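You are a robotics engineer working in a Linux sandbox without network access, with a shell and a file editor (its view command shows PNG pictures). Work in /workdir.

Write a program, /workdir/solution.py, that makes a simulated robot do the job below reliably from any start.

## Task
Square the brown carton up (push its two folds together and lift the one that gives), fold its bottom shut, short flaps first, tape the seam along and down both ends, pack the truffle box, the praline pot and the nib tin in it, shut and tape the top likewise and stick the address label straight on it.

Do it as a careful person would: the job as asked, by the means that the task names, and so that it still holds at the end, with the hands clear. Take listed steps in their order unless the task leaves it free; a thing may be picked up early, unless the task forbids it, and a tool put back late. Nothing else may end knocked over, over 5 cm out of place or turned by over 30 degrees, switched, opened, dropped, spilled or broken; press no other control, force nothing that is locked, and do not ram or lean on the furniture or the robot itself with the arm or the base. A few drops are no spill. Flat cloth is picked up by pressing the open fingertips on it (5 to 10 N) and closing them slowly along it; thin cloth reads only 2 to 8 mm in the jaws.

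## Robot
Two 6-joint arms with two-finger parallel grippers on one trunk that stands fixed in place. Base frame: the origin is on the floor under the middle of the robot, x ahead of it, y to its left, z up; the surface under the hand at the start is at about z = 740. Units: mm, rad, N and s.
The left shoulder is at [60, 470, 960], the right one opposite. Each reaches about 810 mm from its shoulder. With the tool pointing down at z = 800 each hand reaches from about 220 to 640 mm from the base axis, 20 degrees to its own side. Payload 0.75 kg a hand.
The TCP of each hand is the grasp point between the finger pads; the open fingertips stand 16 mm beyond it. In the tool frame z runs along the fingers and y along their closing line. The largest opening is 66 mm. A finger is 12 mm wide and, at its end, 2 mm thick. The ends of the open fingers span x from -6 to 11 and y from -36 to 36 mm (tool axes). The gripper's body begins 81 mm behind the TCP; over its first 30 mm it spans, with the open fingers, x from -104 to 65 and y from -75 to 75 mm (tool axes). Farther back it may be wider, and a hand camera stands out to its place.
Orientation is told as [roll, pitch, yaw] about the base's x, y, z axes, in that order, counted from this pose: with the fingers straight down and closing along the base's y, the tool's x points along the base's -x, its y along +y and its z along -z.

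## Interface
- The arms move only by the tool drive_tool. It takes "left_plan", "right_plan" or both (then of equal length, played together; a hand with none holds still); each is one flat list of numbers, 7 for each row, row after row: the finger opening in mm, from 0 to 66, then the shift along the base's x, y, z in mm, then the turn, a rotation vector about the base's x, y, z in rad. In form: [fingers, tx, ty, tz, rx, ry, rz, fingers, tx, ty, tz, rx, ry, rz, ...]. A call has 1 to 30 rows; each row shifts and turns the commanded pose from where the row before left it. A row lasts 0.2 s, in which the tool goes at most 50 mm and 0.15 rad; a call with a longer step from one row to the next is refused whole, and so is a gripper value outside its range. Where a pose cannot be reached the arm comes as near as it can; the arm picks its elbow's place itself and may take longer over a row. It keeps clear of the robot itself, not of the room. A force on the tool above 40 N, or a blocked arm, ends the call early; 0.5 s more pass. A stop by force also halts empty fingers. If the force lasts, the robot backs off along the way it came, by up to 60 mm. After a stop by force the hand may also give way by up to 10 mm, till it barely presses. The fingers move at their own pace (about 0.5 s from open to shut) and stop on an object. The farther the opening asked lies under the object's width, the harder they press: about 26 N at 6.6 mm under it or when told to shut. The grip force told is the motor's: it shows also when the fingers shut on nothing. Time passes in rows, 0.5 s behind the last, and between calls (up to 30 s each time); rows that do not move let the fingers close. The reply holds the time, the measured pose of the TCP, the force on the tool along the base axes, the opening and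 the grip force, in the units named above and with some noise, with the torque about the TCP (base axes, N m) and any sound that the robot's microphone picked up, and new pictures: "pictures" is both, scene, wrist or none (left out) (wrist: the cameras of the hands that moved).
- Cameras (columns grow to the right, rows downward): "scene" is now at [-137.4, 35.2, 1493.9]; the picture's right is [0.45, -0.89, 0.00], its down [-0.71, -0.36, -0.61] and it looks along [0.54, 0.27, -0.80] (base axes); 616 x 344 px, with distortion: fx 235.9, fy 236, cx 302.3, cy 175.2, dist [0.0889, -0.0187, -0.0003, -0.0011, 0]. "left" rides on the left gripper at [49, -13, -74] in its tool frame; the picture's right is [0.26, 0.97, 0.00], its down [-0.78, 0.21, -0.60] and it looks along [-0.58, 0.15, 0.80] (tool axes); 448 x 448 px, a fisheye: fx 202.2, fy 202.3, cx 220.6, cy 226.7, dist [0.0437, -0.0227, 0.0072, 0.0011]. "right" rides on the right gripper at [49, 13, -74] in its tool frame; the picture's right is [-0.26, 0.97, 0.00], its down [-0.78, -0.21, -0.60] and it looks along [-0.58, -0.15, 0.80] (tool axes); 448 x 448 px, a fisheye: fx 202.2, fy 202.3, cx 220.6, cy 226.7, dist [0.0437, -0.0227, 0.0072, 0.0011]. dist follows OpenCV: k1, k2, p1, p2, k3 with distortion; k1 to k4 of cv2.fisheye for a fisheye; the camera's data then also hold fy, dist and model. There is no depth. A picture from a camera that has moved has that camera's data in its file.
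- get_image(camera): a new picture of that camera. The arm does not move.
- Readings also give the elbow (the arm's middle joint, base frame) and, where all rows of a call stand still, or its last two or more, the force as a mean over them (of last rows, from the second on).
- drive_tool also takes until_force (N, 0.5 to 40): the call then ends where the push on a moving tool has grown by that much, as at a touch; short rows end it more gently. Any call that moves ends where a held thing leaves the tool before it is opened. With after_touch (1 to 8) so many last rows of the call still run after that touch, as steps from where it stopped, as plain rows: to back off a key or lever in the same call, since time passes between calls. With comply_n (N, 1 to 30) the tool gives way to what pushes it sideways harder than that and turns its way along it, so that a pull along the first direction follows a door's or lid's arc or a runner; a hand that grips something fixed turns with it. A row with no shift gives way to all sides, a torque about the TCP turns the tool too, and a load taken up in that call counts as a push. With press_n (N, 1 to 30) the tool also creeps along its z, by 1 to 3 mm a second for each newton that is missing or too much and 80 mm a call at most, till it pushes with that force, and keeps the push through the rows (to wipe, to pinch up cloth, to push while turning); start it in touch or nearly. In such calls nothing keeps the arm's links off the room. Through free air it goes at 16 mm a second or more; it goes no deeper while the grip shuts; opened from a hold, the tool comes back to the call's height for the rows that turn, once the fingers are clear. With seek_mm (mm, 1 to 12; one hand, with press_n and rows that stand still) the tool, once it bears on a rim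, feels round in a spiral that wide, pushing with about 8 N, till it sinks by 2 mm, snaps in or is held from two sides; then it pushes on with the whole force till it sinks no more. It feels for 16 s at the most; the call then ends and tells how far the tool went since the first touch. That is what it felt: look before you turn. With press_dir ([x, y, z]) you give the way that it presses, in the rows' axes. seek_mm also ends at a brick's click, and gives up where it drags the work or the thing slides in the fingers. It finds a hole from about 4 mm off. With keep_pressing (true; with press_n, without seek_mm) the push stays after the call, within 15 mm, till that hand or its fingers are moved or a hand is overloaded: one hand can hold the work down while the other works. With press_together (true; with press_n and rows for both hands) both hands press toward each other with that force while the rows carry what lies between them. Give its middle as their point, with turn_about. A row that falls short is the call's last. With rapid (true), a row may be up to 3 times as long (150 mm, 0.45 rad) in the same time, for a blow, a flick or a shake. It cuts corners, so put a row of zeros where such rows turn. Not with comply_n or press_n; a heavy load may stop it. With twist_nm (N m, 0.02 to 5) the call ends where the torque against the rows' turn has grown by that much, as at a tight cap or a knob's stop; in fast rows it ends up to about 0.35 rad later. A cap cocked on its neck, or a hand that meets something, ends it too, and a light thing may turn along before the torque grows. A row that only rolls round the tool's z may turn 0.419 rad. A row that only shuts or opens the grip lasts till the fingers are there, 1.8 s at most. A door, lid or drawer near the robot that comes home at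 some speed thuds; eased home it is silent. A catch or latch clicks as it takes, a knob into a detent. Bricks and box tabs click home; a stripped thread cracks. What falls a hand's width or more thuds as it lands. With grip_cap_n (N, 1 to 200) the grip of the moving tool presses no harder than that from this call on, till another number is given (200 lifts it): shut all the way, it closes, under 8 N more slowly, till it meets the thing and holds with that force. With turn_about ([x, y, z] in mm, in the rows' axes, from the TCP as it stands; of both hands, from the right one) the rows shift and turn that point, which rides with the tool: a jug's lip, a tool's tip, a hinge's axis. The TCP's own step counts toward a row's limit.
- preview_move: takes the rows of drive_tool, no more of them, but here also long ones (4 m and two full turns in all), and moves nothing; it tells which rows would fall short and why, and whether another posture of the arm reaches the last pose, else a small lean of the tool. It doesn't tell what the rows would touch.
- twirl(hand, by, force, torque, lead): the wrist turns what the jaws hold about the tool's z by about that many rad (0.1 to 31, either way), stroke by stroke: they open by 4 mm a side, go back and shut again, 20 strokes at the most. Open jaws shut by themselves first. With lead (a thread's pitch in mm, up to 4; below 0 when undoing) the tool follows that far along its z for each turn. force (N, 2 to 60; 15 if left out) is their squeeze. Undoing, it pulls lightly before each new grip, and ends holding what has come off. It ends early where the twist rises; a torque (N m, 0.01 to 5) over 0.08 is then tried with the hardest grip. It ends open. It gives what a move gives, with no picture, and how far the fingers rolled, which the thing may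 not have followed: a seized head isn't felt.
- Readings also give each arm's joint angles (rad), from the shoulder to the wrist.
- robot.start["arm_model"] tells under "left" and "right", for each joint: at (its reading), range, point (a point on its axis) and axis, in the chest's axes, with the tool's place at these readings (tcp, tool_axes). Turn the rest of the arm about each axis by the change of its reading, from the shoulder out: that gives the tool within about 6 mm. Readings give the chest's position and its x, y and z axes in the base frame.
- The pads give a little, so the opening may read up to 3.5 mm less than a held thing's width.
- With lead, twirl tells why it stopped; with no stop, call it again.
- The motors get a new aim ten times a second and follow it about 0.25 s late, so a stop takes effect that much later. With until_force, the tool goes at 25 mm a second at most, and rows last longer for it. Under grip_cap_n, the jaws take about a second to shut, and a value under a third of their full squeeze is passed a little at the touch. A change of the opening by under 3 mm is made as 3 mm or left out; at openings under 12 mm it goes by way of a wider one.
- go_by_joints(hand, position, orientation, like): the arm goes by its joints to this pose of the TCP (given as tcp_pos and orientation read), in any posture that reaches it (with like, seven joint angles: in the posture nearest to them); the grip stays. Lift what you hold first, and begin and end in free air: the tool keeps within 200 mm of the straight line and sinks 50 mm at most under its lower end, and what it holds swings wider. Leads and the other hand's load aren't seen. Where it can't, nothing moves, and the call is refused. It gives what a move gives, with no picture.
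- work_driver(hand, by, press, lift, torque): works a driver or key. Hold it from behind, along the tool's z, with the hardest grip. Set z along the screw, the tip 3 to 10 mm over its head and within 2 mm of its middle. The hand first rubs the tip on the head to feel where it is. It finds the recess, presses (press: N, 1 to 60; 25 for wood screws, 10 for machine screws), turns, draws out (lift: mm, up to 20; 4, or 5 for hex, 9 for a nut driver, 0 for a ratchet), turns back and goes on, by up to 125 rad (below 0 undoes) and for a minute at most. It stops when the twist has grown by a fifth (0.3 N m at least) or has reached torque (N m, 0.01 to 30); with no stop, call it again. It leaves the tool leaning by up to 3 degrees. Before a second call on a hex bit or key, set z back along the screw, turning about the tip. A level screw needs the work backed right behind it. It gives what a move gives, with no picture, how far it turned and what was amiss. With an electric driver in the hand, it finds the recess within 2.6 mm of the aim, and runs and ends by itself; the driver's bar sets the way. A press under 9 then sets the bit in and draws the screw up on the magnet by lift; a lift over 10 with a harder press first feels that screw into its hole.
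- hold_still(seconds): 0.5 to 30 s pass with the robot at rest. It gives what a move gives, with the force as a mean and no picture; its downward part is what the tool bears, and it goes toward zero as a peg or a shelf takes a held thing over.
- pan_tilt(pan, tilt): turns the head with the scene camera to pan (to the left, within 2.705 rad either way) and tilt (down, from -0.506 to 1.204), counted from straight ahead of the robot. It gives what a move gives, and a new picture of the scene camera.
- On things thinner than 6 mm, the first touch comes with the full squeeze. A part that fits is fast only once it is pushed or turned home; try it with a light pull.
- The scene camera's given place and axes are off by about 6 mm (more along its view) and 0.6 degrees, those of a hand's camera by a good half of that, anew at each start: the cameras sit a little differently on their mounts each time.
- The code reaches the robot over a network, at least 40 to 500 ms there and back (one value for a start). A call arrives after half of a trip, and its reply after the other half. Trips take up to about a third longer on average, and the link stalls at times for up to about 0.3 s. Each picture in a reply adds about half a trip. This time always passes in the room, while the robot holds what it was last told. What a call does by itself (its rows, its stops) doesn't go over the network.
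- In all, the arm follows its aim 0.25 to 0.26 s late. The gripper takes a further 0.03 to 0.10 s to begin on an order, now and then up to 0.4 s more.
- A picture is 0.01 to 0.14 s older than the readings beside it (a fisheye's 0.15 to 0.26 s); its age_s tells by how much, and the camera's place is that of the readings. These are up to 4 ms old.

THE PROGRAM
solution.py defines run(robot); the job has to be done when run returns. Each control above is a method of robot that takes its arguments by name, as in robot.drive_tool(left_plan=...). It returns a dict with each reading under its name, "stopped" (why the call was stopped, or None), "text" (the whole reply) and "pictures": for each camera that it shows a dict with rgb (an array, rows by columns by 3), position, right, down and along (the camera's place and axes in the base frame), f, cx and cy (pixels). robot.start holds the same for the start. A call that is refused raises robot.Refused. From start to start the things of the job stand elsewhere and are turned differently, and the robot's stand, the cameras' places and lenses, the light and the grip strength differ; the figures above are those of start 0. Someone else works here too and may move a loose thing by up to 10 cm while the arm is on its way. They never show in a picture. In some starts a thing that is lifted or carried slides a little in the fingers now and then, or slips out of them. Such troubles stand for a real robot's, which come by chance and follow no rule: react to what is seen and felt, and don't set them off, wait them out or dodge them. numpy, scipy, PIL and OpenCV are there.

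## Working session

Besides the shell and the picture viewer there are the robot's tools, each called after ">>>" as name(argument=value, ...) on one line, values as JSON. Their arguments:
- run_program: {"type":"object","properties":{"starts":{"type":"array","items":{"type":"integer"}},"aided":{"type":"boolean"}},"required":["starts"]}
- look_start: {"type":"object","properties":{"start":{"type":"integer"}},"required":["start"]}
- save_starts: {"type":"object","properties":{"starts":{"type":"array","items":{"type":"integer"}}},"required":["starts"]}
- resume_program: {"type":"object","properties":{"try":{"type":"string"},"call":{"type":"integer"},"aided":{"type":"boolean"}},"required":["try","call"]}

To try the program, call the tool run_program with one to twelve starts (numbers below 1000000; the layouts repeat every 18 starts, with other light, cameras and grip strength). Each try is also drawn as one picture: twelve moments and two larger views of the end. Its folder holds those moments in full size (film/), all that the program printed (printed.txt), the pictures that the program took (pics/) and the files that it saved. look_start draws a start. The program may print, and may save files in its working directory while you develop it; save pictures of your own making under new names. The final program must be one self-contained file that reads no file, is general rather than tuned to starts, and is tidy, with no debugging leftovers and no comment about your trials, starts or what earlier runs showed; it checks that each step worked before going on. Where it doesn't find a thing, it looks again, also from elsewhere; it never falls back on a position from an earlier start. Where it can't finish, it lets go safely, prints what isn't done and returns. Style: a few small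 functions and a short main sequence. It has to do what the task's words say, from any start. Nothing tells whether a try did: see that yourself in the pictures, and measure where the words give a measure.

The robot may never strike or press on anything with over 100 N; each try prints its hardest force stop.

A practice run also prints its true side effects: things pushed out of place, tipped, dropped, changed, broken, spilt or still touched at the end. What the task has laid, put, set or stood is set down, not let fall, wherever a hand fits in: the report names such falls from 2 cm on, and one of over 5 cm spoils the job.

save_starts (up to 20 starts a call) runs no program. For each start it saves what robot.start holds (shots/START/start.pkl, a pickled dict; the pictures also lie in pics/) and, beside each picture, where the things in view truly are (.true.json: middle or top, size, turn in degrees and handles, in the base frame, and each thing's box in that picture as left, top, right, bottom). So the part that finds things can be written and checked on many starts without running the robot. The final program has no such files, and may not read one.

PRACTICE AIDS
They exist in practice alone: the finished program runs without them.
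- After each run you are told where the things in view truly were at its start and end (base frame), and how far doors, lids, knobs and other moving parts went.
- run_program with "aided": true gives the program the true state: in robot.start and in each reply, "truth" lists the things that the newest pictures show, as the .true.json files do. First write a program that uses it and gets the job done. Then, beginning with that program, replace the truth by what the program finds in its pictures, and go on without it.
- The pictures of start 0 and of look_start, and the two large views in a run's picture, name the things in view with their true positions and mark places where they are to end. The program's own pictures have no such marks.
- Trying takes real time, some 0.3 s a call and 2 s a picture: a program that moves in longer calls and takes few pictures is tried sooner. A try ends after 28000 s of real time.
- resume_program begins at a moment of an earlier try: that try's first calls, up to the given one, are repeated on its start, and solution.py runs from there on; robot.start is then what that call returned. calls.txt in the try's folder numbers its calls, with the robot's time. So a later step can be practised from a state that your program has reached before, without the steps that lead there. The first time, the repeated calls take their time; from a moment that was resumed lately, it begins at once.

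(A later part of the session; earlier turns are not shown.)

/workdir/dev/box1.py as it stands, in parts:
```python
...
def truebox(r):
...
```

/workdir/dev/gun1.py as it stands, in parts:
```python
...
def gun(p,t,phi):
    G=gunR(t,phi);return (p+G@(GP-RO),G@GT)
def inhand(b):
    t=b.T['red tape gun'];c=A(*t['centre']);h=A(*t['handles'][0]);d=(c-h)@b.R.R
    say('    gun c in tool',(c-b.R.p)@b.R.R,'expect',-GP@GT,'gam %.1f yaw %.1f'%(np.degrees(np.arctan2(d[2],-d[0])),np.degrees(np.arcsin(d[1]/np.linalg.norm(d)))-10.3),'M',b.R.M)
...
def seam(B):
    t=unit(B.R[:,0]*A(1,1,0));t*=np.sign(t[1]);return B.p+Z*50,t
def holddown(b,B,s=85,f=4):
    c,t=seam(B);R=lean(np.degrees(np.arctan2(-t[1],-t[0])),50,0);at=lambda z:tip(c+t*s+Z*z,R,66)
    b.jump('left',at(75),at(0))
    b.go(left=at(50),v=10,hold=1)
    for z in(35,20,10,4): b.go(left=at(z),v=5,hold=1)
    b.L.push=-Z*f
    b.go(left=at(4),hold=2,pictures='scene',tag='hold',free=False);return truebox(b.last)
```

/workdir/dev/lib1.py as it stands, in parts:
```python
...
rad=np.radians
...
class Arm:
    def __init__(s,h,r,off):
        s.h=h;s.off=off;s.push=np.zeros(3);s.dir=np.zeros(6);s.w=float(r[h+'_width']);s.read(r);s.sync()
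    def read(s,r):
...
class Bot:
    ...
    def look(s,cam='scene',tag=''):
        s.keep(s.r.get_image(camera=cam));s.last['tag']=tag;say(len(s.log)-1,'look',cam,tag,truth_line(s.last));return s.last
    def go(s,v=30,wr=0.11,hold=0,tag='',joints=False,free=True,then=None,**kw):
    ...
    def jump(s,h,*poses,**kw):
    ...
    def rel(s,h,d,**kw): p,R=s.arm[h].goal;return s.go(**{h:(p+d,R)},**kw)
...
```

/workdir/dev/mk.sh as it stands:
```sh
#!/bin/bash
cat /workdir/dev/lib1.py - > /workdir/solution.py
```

View /tmp/m.png

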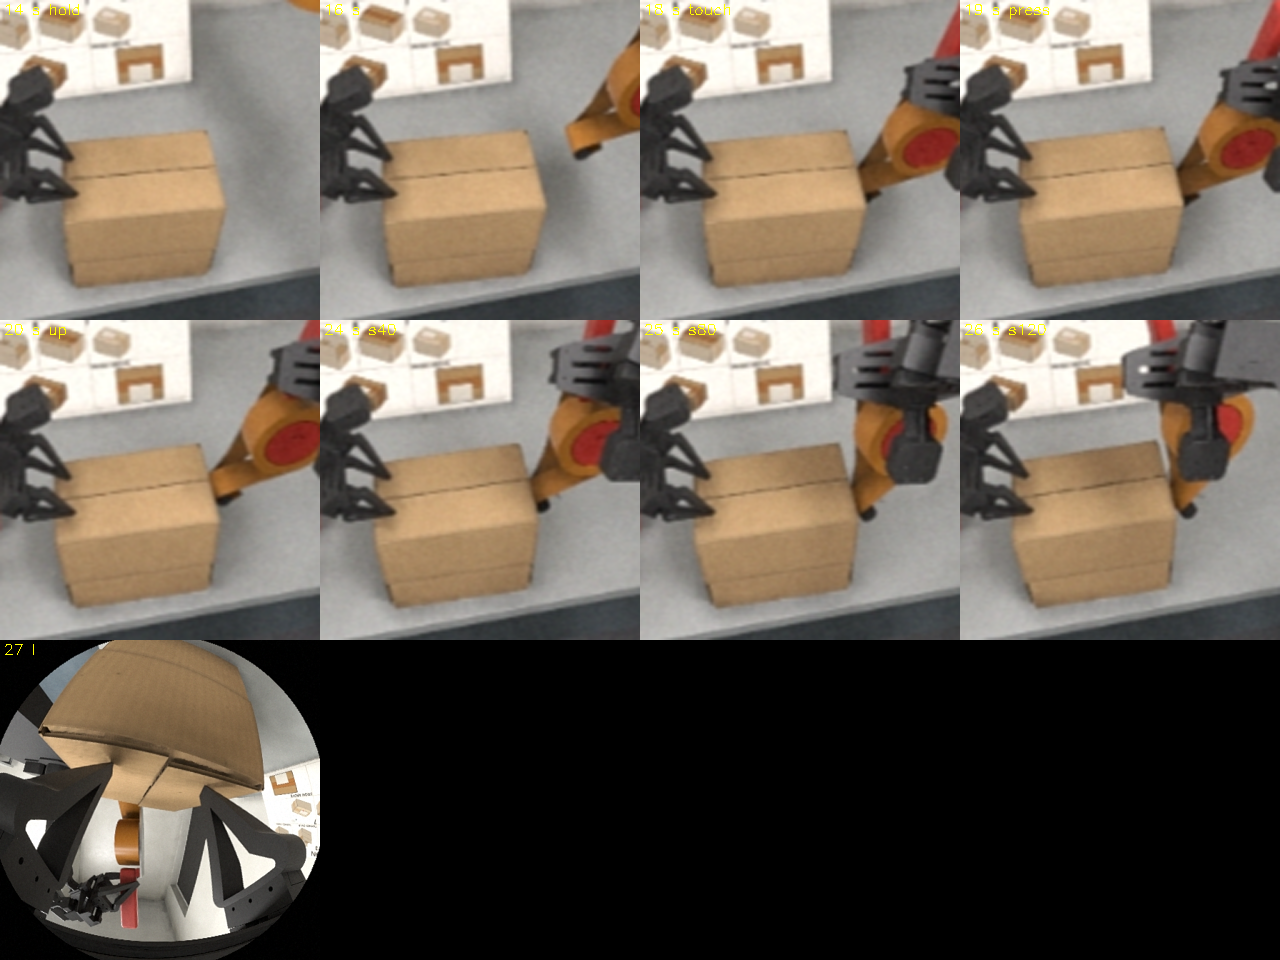

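View /workdir/runs/029_start0/film.png

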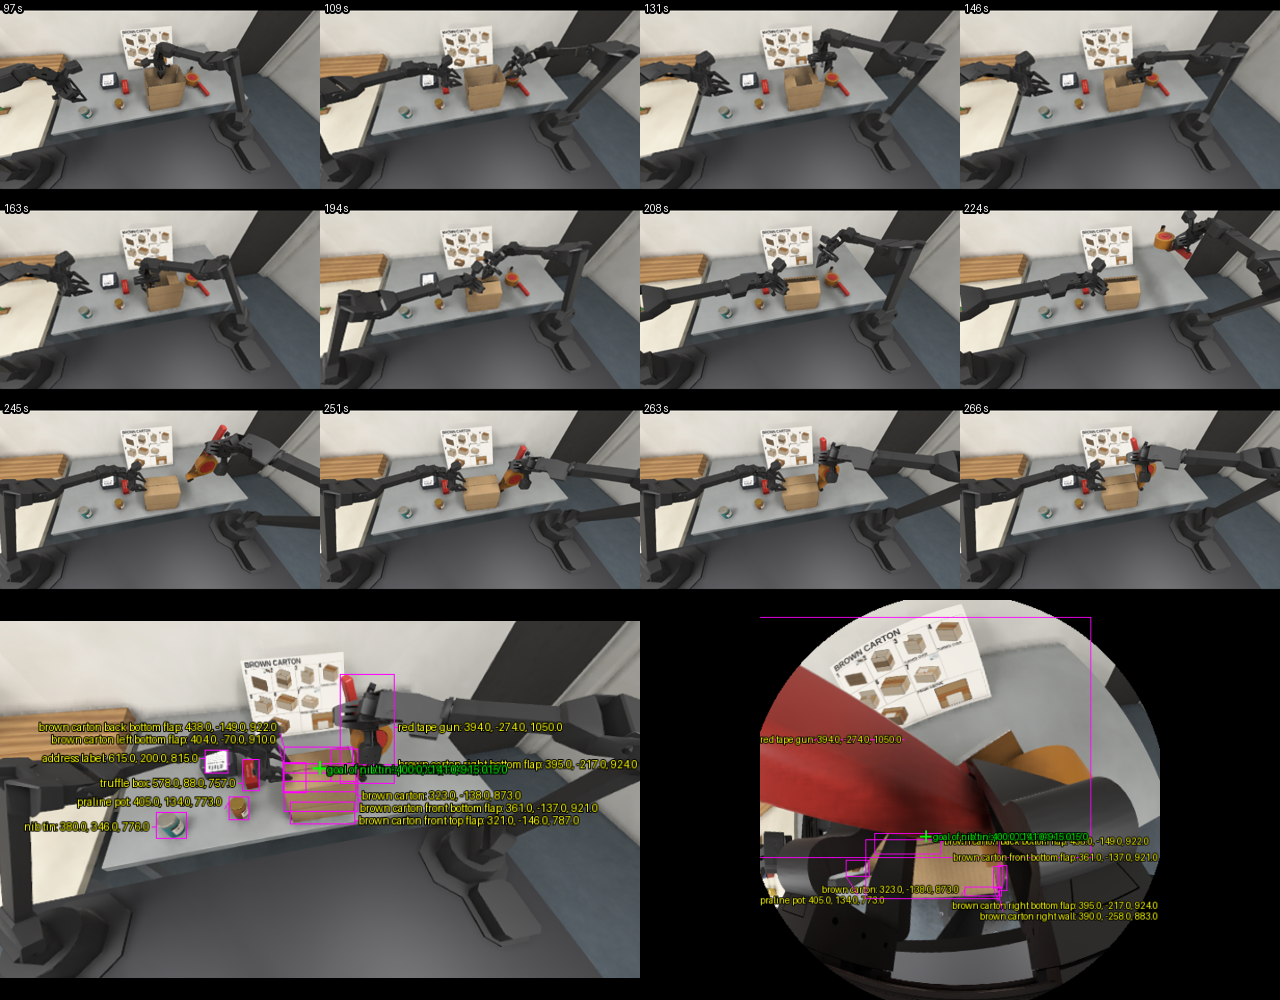

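```bash
cd /workdir; cat > dev/e18.py <<'E'
def main(b):
    B=truebox(b.look())
    B=holddown(b,B,s=0,f=6)
    c,t=seam(B);e=c-t*114
    b.jump('right',gun(e-t*60+Z*30,t,10),gun(e-t*12-Z*45,t,10),gun(c+Z*12,t,10),gun(c+t*126-Z*45,t,-45),wr=.08,hold=2,pictures='both');inhand(b)
    b.go(right=gun(e-t*35-Z*45,t,10),v=15,hold=2)
    b.go(right=gun(e-t*12-Z*45,t,10),v=5,hold=2,pictures='both',tag='touch');inhand(b)
    b.R.push=t*3
    b.go(right=gun(e-t*12-Z*45,t,10),hold=4,pictures='both',free=False,tag='press');inhand(b);truebox(b.last)
    b.go(right=gun(e-t*12-Z*20,t,10),v=5,hold=2,pictures='both',free=False,tag='up');truebox(b.last)
    b.go(right=gun(e-t*12+Z*3,t,10),v=5,hold=2,pictures='both',free=False,tag='up');truebox(b.last)
    for a in(30,60,90):
        n=-t*np.cos(rad(a))+Z*np.sin(rad(a));b.R.push=-n*3
        b.go(right=gun(e+n*12+Z*3,t,10),v=3,hold=1,free=False)
    b.R.push=-Z*6
    for s in(25,50,80): b.go(right=gun(e+t*s+Z*12,t,10),v=5,hold=2,pictures='both',free=False,tag='s%d'%s)
    inhand(b);truebox(b.last);b.look('left')
    b.L.push=0*Z
    b.rel('left',Z*60+t*50,v=8,pictures='both',tag='Loff');truebox(b.last)
E
cat dev/box1.py dev/gun1.py dev/e18.py | dev/mk.sh; python3 dev/dry.py 029 7 | tail -14; sed -n 95,98p runs/029_start0/calls.txt
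```

```text
REACH left [ 395. -137.  996.]
ok
95 220.3 s drive_tool
96 224.1 s drive_tool
97 228.3 s drive_tool
98 229.7 s drive_tool
```

```bash
cd /workdir; sed -i "s/s=0,f=6/s=8,f=6/" dev/e18.py; sed -i "s/at(75),at(0))/tip(c+t*(s+30)+Z*70,R,66),at(0))/" dev/gun1.py; cat dev/box1.py dev/gun1.py dev/e18.py | dev/mk.sh; python3 dev/dry.py 029 7 | tail -14
```

```text
ok
```

>>> resume_program(try="029_start0", call=96, aided=true)

```text
start 0: the program ran to its end; ended at 268 s after 23 calls; force stops 0; side effects: none; picture: runs/030_start0/film.png
truly, at the start (base frame, mm): truffle box middle [578.0, 88.0, 757.0], turned 3.0 degrees; brown carton inside top [438.0, -55.0, 818.0], turned -90.0 degrees; praline pot middle [405.0, 134.0, 773.0], turned 6.0 degrees; nib tin middle [380.0, 346.0, 776.0], turned 5.0 degrees; address label middle [615.0, 200.0, 815.0], turned -90.0 degrees; brown carton left bottom flap middle [398.0, -20.0, 748.0], turned to 0.0 degrees (shut 90.0, open 0.0); brown carton front bottom flap middle [394.0, -55.0, 742.0], turned to 0.0 degrees (shut 90.0, open 0.0); brown carton back bottom flap middle [394.0, -205.0, 751.0], turned to 0.0 degrees (shut 90.0, open 0.0); brown carton left wall middle [480.0, -20.0, 748.0], turned to 2.0 degrees (shut 90.0, open 0.0); brown carton back wall middle [480.0, -205.0, 751.0], turned to 178.0 degrees (shut 90.0, open 0.0); brown carton left top flap middle [562.0, -20.0, 748.0], turned to 0.0 degrees (shut 90.0, open 0.0); brown carton front top flap middle [566.0, -55.0, 742.0], turned to 0.0 degrees (shut 90.0, open 0.0)
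truly, at the end (base frame, mm): brown carton middle [318.0, -147.0, 864.0], turned -95.0 degrees; truffle box middle [578.0, 88.0, 757.0], turned 3.0 degrees; brown carton inside top [394.0, -153.0, 906.0], turned -95.0 degrees; praline pot middle [405.0, 134.0, 773.0], turned 6.0 degrees; nib tin middle [380.0, 346.0, 776.0], turned 5.0 degrees; address label middle [615.0, 200.0, 815.0], turned -90.0 degrees; brown carton left bottom flap middle [399.0, -83.0, 909.0], turned to 88.8 degrees (shut 90.0, open 0.0); brown carton front bottom flap middle [348.0, -149.0, 935.0], turned to 53.2 degrees (shut 90.0, open 0.0); brown carton back bottom flap middle [440.0, -164.0, 935.0], turned to 52.6 degrees (shut 90.0, open 0.0); brown carton left wall middle [403.0, -45.0, 864.0], turned to 87.4 degrees (shut 90.0, open 0.0); brown carton back wall middle [470.0, -166.0, 864.0], turned to 92.6 degrees (shut 90.0, open 0.0); brown carton right bottom flap middle [389.0, -230.0, 909.0], turned to 88.8 degrees (shut 90.0, open 0.0); brown carton left top flap middle [403.0, -45.0, 782.0], turned to 0.0 degrees (shut 90.0, open 0.0); brown carton right wall middle [385.0, -268.0, 864.0], turned to 87.4 degrees (shut 90.0, open 0.0); brown carton front top flap middle [319.0, -147.0, 778.0], turned to 1.6 degrees (shut 90.0, open 0.0); label feeder middle [641.0, 200.0, 777.0], turned -90.0 degrees
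truly, parts that move: brown carton left bottom flap turns from 90 (shut) to 0 (open) degrees: 0 at the start, 0 to 90 on the way, 88.8 at the end; brown carton front bottom flap turns from 90 (shut) to 0 (open) degrees: 0 at the start, 0 to 90.3 on the way, 53.2 at the end; brown carton back bottom flap turns from 90 (shut) to 0 (open) degrees: 0 at the start, 0 to 88.9 on the way, 52.6 at the end; brown carton left wall turns from 90 (shut) to 0 (open) degrees: 2 at the start, 2 to 87.4 on the way, 87.4 at the end; brown carton back wall turns from 90 (shut) to 0 (open) degrees: 178 at the start, 92.6 to 178 on the way, 92.6 at the end; brown carton left top flap turns from 90 (shut) to 0 (open) degrees: 0 at the start, 0 to 0 on the way, 0 at the end; brown carton front top flap turns from 90 (shut) to 0 (open) degrees: 0 at the start, 0 to 1.8 on the way, 1.6 at the end; brown carton right bottom flap turns from 90 (shut) to 0 (open) degrees: 88.8 at the start, 88.8 to 90 on the way, 88.8 at the end
```

```bash
cd /workdir; cut -c1-200 $(ls -d runs/* | tail -1)/log.txt | grep -v taken; S=320 N=4 W=60 C=[400,-180,930] python3 dev/show.py - scene,left $(seq 12 40)
```

```text
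1 look scene  bbf=53 fbf=52 lbf=89 rbf=89
    box [ 395. -158.  864.] a [0.08 1.   0.  ] c [-0.  0. -1.] th 87 n10 e1.0
2  t228  L [ 399 -106  997] e[0.5 2.6 2.5] 0.3d F[-9 10 -2] w65.5 | 
3  t230  L [ 396 -139  975] e[-0.6 -0.7  0.5] 0.3d F[-11  13  -1] w65.5 | 
4  t231  L [ 396 -139  960] e[ 0.1 -1.1  0.8] 0.4d F[ 5 -5  5] w65.8 | 
5  t233  L [ 396 -140  949] e[-0.4 -1.7  5.1] 0.7d F[-8 10  3] w65.8 | 
6  t234  L [ 396 -140  943] e[-0.1 -1.9  9. ] 1.2d F[ 1 -2  8] w65.8 | 
7  t235  L [ 396 -140  933] e[-0.5 -1.4  5.2] 0.7d F[-2  2  9] w65.8 | 
8 hold t236  L [ 400 -135  929] e[4.  3.  0.8] 0.9d F[-4  5 19] w65.5 | bbf=89 fbf=90 lw=87 rbf=90
    box [ 394. -158.  864.] a [0.08 1.   0.  ] c [ 0.  0. -1.] th 87 n10 e0.7
   >> heard: thud
10  t245  R [ 379 -398 1141] e[-0.5  0.1 18.8] 0.9d F[3 0 2] w21.8 | bbf=89 fbf=90 lw=87 rbf=90
    gun c in tool [-217.1   179.9   282.48] expect [-38.74  17.    23.43] gam 138.9 yaw 36.2 M [ 0.06  0.11 -0.03]
11  t247  R [ 384 -371 1044] e[ 2.1  2.2 -2.9] 0.7d F[0 1 4] w21.8 | 
12 touch t249  R [ 385 -350 1045] e[ 1.  -0.2 -1.7] 0.3d F[-3 -3 -3] w21.8 | bbf=89 fbf=90 lw=87 rbf=90
    gun c in tool [-137.94  205.48  221.54] expect [-38.74  17.    23.43] gam 138.4 yaw 36.7 M [ 0.16 -0.09  0.08]
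13 press t251  R [ 382 -340 1046] e[-2.2 10.1 -0.5] 1.6d F[-2  0 -2] w21.8 | bbf=89 fbf=90 lw=87 rbf=90
    gun c in tool [-133.79  221.41  219.36] expect [-38.74  17.    23.43] gam 140.1 yaw 37.8 M [-0.11  0.09 -0.1 ]
    box [ 394. -158.  864.] a [ 0.08  1.   -0.  ] c [-0. -0. -1.] th 87 n9 e0.7
14 up t253  R [ 379 -339 1077] e[-4.5 10.6  5.3] 2.5d F[ 2  1 -4] w21.8 | bbf=89 fbf=90 lw=87 rbf=90
    box [ 394. -159.  864.] a [ 0.08  1.   -0.  ] c [-0. -0. -1.] th 87 n8 e0.6
15 up t255  R [ 378 -339 1099] e[-6.2 11.4  4.3] 2.9d F[ 1  1 -5] w21.8 | bbf=89 fbf=90 lbf=90 rbf=90
    box [ 394. -159.  864.] a [ 0.08  1.   -0.  ] c [-0. -0. -1.] th 87 n8 e0.6
16  t256  R [ 377 -340 1103] e[-6.7  8.6  2.5] 2.5d F[-2 -1 -3] w21.8 | 
17  t258  R [ 380 -339 1100] e[-3.7  4.6 -5.2] 2.0d F[-2 -3 -3] w21.8 | 
18  t259  R [ 382 -339 1100] e[-2.4 -0.7 -6.6] 2.0d F[-2 -3 -3] w21.8 | 
19 s25 t261  R [ 382 -313 1090] e[ -4.9   0.4 -13.6] 3.5d F[-1 -3 -2] w21.8 | bbf=89 fbf=90 lw=87 rbf=90
20 s50 t263  R [ 383 -288 1089] e[ -6.2   0.5 -14.5] 3.7d F[-2 -4 -3] w21.8 | bbf=89 fbf=90 lw=87 rbf=90
21 s80 t266  R [ 386 -258 1089] e[ -5.2  -0.  -15.1] 3.9d F[-2 -3 -2] w21.8 | bbf=89 fbf=90 lbf=90 rbf=90
    gun c in tool [-133.09  304.43  254.83] expect [-38.74  17.    23.43] gam 142.3 yaw 35.2 M [0.11 0.04 0.11]
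    box [ 395. -158.  864.] a [0.1  0.99 0.  ] c [ 0.  0. -1.] th 90 n6 e4.0
22 look left  bbf=89 fbf=90 lbf=90 rbf=90
23 Loff t268  L [402 -85 971] e[  1.8   3.7 -17.6] 1.7d F[ 10 -12  -1] w65.5 | bbf=53 fbf=53 lbf=89 lw=87 rbf=89
    box [ 394. -157.  864.] a [ 0.08  1.   -0.  ] c [ 0. -0. -1.] th 87 n10 e0.9
```

View /tmp/m.png

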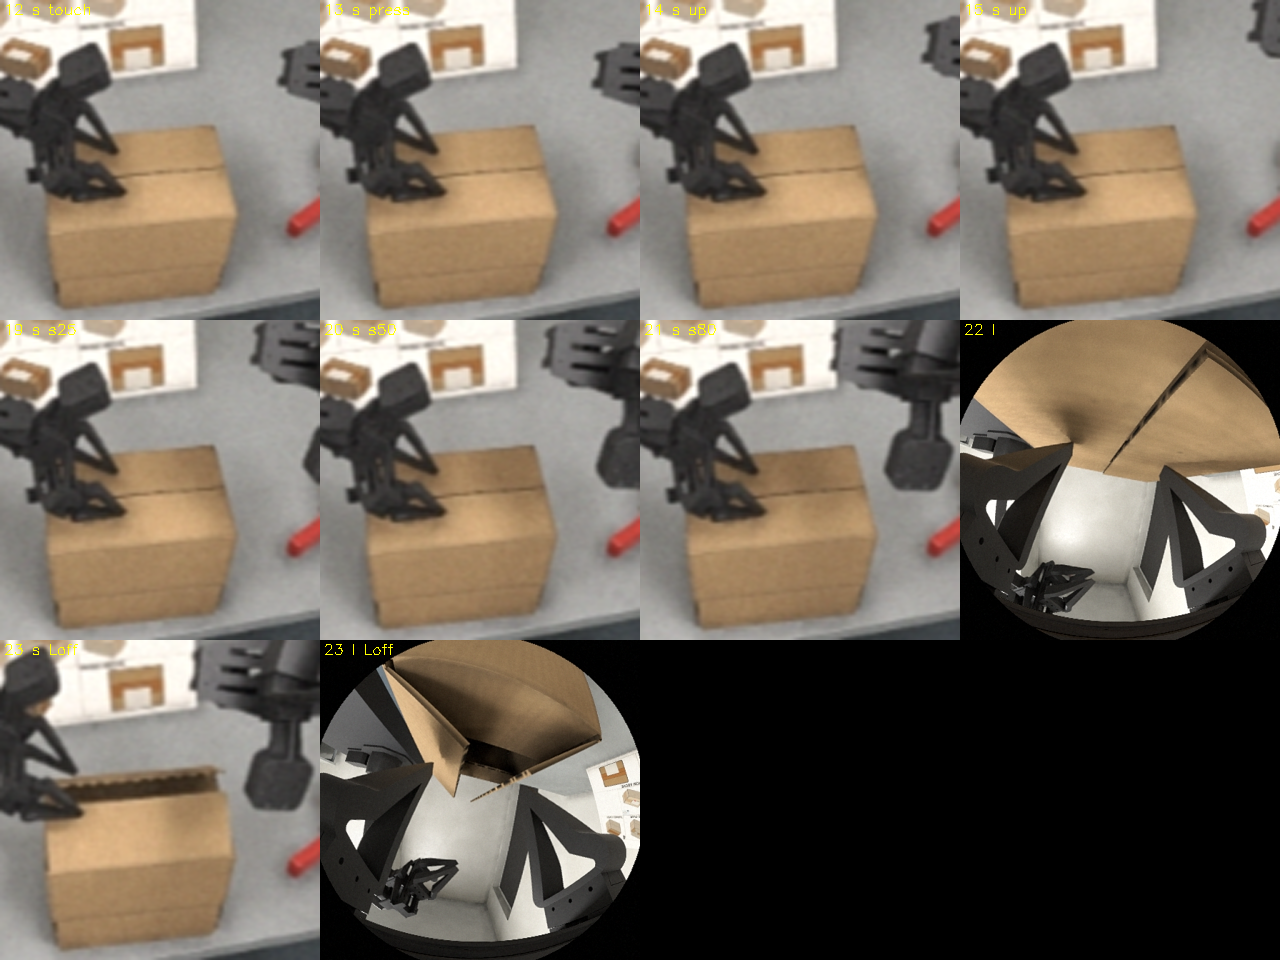

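```bash
cd /workdir; sed -i "s/s.w=float(r\[h+'_width'\]);/s.w=float(r[h+'_width']) if r[h+'_finger_force']<8 else 0.;/" dev/lib1.py; cat dev/box1.py dev/gun1.py dev/e18.py | dev/mk.sh; python3 dev/dry.py 029 7 | tail -14
```

```text
ok
```

>>> resume_program(try="029_start0", call=96, aided=true)

```text
start 0: the program ran to its end; ended at 268 s after 23 calls; force stops 0; side effects: order gun is still touched; picture: runs/031_start0/film.png
truly, at the start (base frame, mm): truffle box middle [578.0, 88.0, 757.0], turned 3.0 degrees; brown carton inside top [438.0, -55.0, 818.0], turned -90.0 degrees; praline pot middle [405.0, 134.0, 773.0], turned 6.0 degrees; nib tin middle [380.0, 346.0, 776.0], turned 5.0 degrees; address label middle [615.0, 200.0, 815.0], turned -90.0 degrees; brown carton left bottom flap middle [398.0, -20.0, 748.0], turned to 0.0 degrees (shut 90.0, open 0.0); brown carton front bottom flap middle [394.0, -55.0, 742.0], turned to 0.0 degrees (shut 90.0, open 0.0); brown carton back bottom flap middle [394.0, -205.0, 751.0], turned to 0.0 degrees (shut 90.0, open 0.0); brown carton left wall middle [480.0, -20.0, 748.0], turned to 2.0 degrees (shut 90.0, open 0.0); brown carton back wall middle [480.0, -205.0, 751.0], turned to 178.0 degrees (shut 90.0, open 0.0); brown carton left top flap middle [562.0, -20.0, 748.0], turned to 0.0 degrees (shut 90.0, open 0.0); brown carton front top flap middle [566.0, -55.0, 742.0], turned to 0.0 degrees (shut 90.0, open 0.0)
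truly, at the end (base frame, mm): brown carton middle [327.0, -59.0, 864.0], turned -96.0 degrees; truffle box middle [578.0, 88.0, 757.0], turned 3.0 degrees; brown carton inside top [404.0, -67.0, 906.0], turned -96.0 degrees; praline pot middle [405.0, 134.0, 773.0], turned 6.0 degrees; nib tin middle [380.0, 346.0, 776.0], turned 5.0 degrees; address label middle [615.0, 200.0, 815.0], turned -90.0 degrees; brown carton front bottom flap middle [358.0, -62.0, 935.0], turned to 53.2 degrees (shut 90.0, open 0.0); brown carton back bottom flap middle [449.0, -79.0, 935.0], turned to 52.6 degrees (shut 90.0, open 0.0); red tape gun middle [377.0, -264.0, 1035.0], turned 96.0 degrees; brown carton right bottom flap middle [397.0, -144.0, 909.0], turned to 88.8 degrees (shut 90.0, open 0.0); brown carton left bottom flap middle [410.0, 3.0, 909.0], turned to 88.8 degrees (shut 90.0, open 0.0); brown carton back wall middle [479.0, -82.0, 864.0], turned to 92.5 degrees (shut 90.0, open 0.0); brown carton right wall middle [391.0, -182.0, 864.0], turned to 87.5 degrees (shut 90.0, open 0.0); brown carton front top flap middle [328.0, -59.0, 778.0], turned to 1.3 degrees (shut 90.0, open 0.0); brown carton back top flap middle [478.0, -82.0, 778.0], turned to 1.2 degrees (shut 90.0, open 0.0); brown carton right top flap middle [391.0, -181.0, 782.0], turned to -0.0 degrees (shut 90.0, open 0.0)
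truly, parts that move: brown carton left bottom flap turns from 90 (shut) to 0 (open) degrees: 0 at the start, 0 to 90 on the way, 88.8 at the end; brown carton front bottom flap turns from 90 (shut) to 0 (open) degrees: 0 at the start, 0 to 90.3 on the way, 53.2 at the end; brown carton back bottom flap turns from 90 (shut) to 0 (open) degrees: 0 at the start, 0 to 89.3 on the way, 52.6 at the end; brown carton left wall turns from 90 (shut) to 0 (open) degrees: 2 at the start, 2 to 87.5 on the way, 87.5 at the end; brown carton back wall turns from 90 (shut) to 0 (open) degrees: 178 at the start, 92.5 to 178 on the way, 92.5 at the end; brown carton left top flap turns from 90 (shut) to 0 (open) degrees: 0 at the start, 0 to 0 on the way, 0 at the end; brown carton front top flap turns from 90 (shut) to 0 (open) degrees: 0 at the start, 0 to 1.8 on the way, 1.3 at the end; brown carton right bottom flap turns from 90 (shut) to 0 (open) degrees: 88.8 at the start, 88.8 to 90.1 on the way, 88.8 at the end
```

```bash
cd /workdir; cut -c1-200 $(ls -d runs/* | tail -1)/log.txt | grep -v taken | tail -n +10; S=320 N=4 W=60 C=[400,-180,930] python3 dev/show.py - scene,left $(seq 13 40)
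```

```text
    box [ 395. -159.  864.] a [ 0.08  1.   -0.  ] c [ 0. -0. -1.] th 87 n10 e1.0
10  t245  R [ 379 -398 1135] e[-0.8  0.  13. ] 1.1d F[ 5  1 -1] w21.8 | bbf=89 fbf=90 lbf=90 lw=87 rbf=90
    gun c in tool [-39.71  11.39  24.6 ] expect [-38.74  17.    23.43] gam 39.3 yaw -0.2 M [ 0.11  0.17 -0.06]
11  t247  R [ 383 -371 1044] e[ 1.   1.7 -3.1] 0.9d F[-1 -1 -1] w21.8 | 
12 touch t249  R [ 385 -352 1045] e[ 1.3 -2.1 -2.1] 0.8d F[-3 -5 -6] w21.8 | bbf=89 fbf=90 lbf=90 lw=87 rbf=90
    gun c in tool [-39.53  12.79  24.37] expect [-38.74  17.    23.43] gam 38.4 yaw -0.5 M [0.04 0.02 0.11]
13 press t251  R [ 383 -347 1046] e[-0.8  3.3 -1.1] 2.2d F[-4 -6 -6] w21.8 | bbf=89 fbf=90 lbf=90 lw=87 rbf=90
    gun c in tool [-39.39  13.4   24.64] expect [-38.74  17.    23.43] gam 38.8 yaw 0.6 M [-0.52  0.03 -0.04]
    box [ 395. -159.  864.] a [ 0.08  1.   -0.  ] c [ 0. -0. -1.] th 87 n10 e1.0
14 up t253  R [ 381 -345 1074] e[-2.7  5.3  2.5] 2.4d F[ 2 -1 -7] w22.1 | bbf=89 fbf=90 lbf=90 lw=87 rbf=90
    box [ 395. -159.  864.] a [ 0.08  1.   -0.  ] c [ 0. -0. -1.] th 87 n10 e1.0
15 up t255  R [ 380 -344 1099] e[-3.6  6.4  3.9] 1.9d F[ 1 -2 -8] w22.1 | bbf=89 fbf=90 lbf=90 lw=88 rbf=90
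    box [ 395. -159.  864.] a [ 0.08  1.   -0.  ] c [ 0. -0. -1.] th 88 n10 e0.9
16  t256  R [ 380 -343 1102] e[-4.3  5.5  1.7] 1.5d F[ 0 -4 -6] w22.1 | 
17  t258  R [ 382 -342 1100] e[-2.5  1.9 -5. ] 1.7d F[-4 -6 -7] w22.1 | 
18  t259  R [ 383 -341 1101] e[-2.  -2.6 -5.7] 1.9d F[-4 -5 -7] w22.1 | 
   >> heard: rip
19 s25 t261  R [ 386 -321 1094] e[-0.8 -8.  -9.7] 3.6d F[-1 -7 -3] w23.4 | bbf=89 fbf=90 lbf=90 lw=88 rbf=90
20 s50 t263  R [ 388 -299 1088] e[ -1.2 -10.6 -15.6] 5.0d F[ -3 -11  -7] w25.5 | bbf=89 fbf=90 lbf=90 lw=88 rbf=90
21 s80 t266  R [ 394 -274 1087] e[  2.2 -15.1 -16.5] 6.9d F[ -3 -12  -6] w28.1 | bbf=89 fbf=90 lbf=90 lw=88 rbf=90
    gun c in tool [-34.87  28.86  19.87] expect [-38.74  17.    23.43] gam 35.3 yaw 18.3 M [-1.15 -0.03  0.3 ]
    box [ 395. -159.  864.] a [ 0.08  1.   -0.  ] c [ 0. -0. -1.] th 88 n10 e0.9
22 look left  bbf=89 fbf=90 lbf=90 lw=88 rbf=90
   >> heard: rip
23 Loff t268  L [402 -85 970] e[  1.6   3.8 -18.7] 1.7d F[ 10 -12  -1] w65.5 | bbf=53 fbf=53 lbf=89 rbf=89
    box [403. -71. 864.] a [ 0.11  0.99 -0.  ] c [-0. -0. -1.] th 88 n10 e0.9
```

View /tmp/m.png

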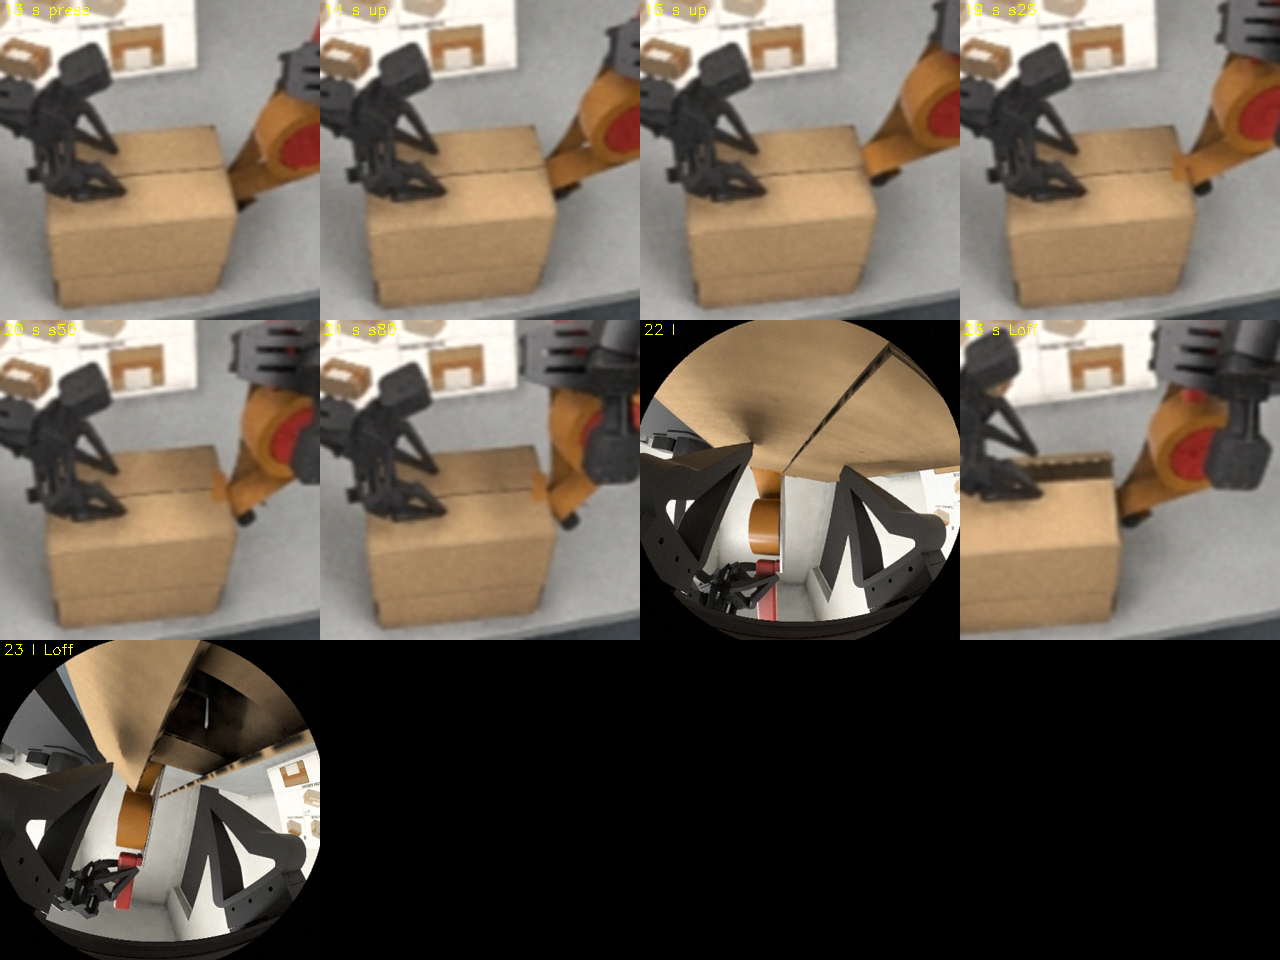

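```bash
cd /workdir
sed -n 103,108p runs/031_start0/calls.txt
cat > dev/e19.py <<'E'
def main(b):
    B=truebox(b.look());c,t=seam(B);e=c-t*114
    b.go(right=gun(e+t*18+Z*50,t,10),hold=2)
    b.go(right=gun(e+t*18+Z*20,t,10),v=8,hold=2)
    b.go(right=gun(e+t*18+Z*13,t,10),v=4,hold=2,pictures='both',tag='touch')
    s=18
    for f in (1.5,3,4.5,7):
        b.R.push=-Z*f
        b.go(right=gun(e+t*s+Z*12,t,10),hold=3,free=False,tag='f%g'%f);s+=18
        b.go(right=gun(e+t*s+Z*12,t,10),v=4,hold=2,pictures='scene',free=False,tag='f%g'%f)
    inhand(b);b.look('left')
    b.R.push=0*Z
    for z in(25,50,100): b.go(right=gun(e+t*s+Z*z,t,10),v=6,hold=2,pictures='scene',free=False,tag='z%g'%z);b.look('left')
    b.rel('left',Z*60+t*50,v=8,pictures='both',tag='Loff');truebox(b.last)
E
cat dev/box1.py dev/gun1.py dev/e19.py | dev/mk.sh; python3 dev/dry.py 031 10 | tail -14
```

```text
103 235.2 s drive_tool
104 236.3 s drive_tool
105 242.9 s drive_tool
106 245.1 s drive_tool
107 247.3 s drive_tool
108 249.3 s drive_tool
ok
```

```bash
cd /workdir; ls dev; ls runs | tail -5
```

```text
box1.py
cam.py
dry.py
e1.py
e10.py
e11.py
e12.py
e13.py
e14.py
e15.py
e16.py
e17.py
e18.py
e19.py
e2.py
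e3.py
e4.py
e5.py
e6.py
e7.py
e8.py
e9.py
fit0.py
fit1.py
fold1.py
gun1.py
layouts.py
lib0.py
lib1.py
mk.sh
mont.py
open1.py
plot.py
pnp0.py
servo0.py
servo1.py
show.py
stand1.py
tc.py
tumble1.py
zl.py
027_start0
028_start0
029_start0
030_start0
031_start0
```

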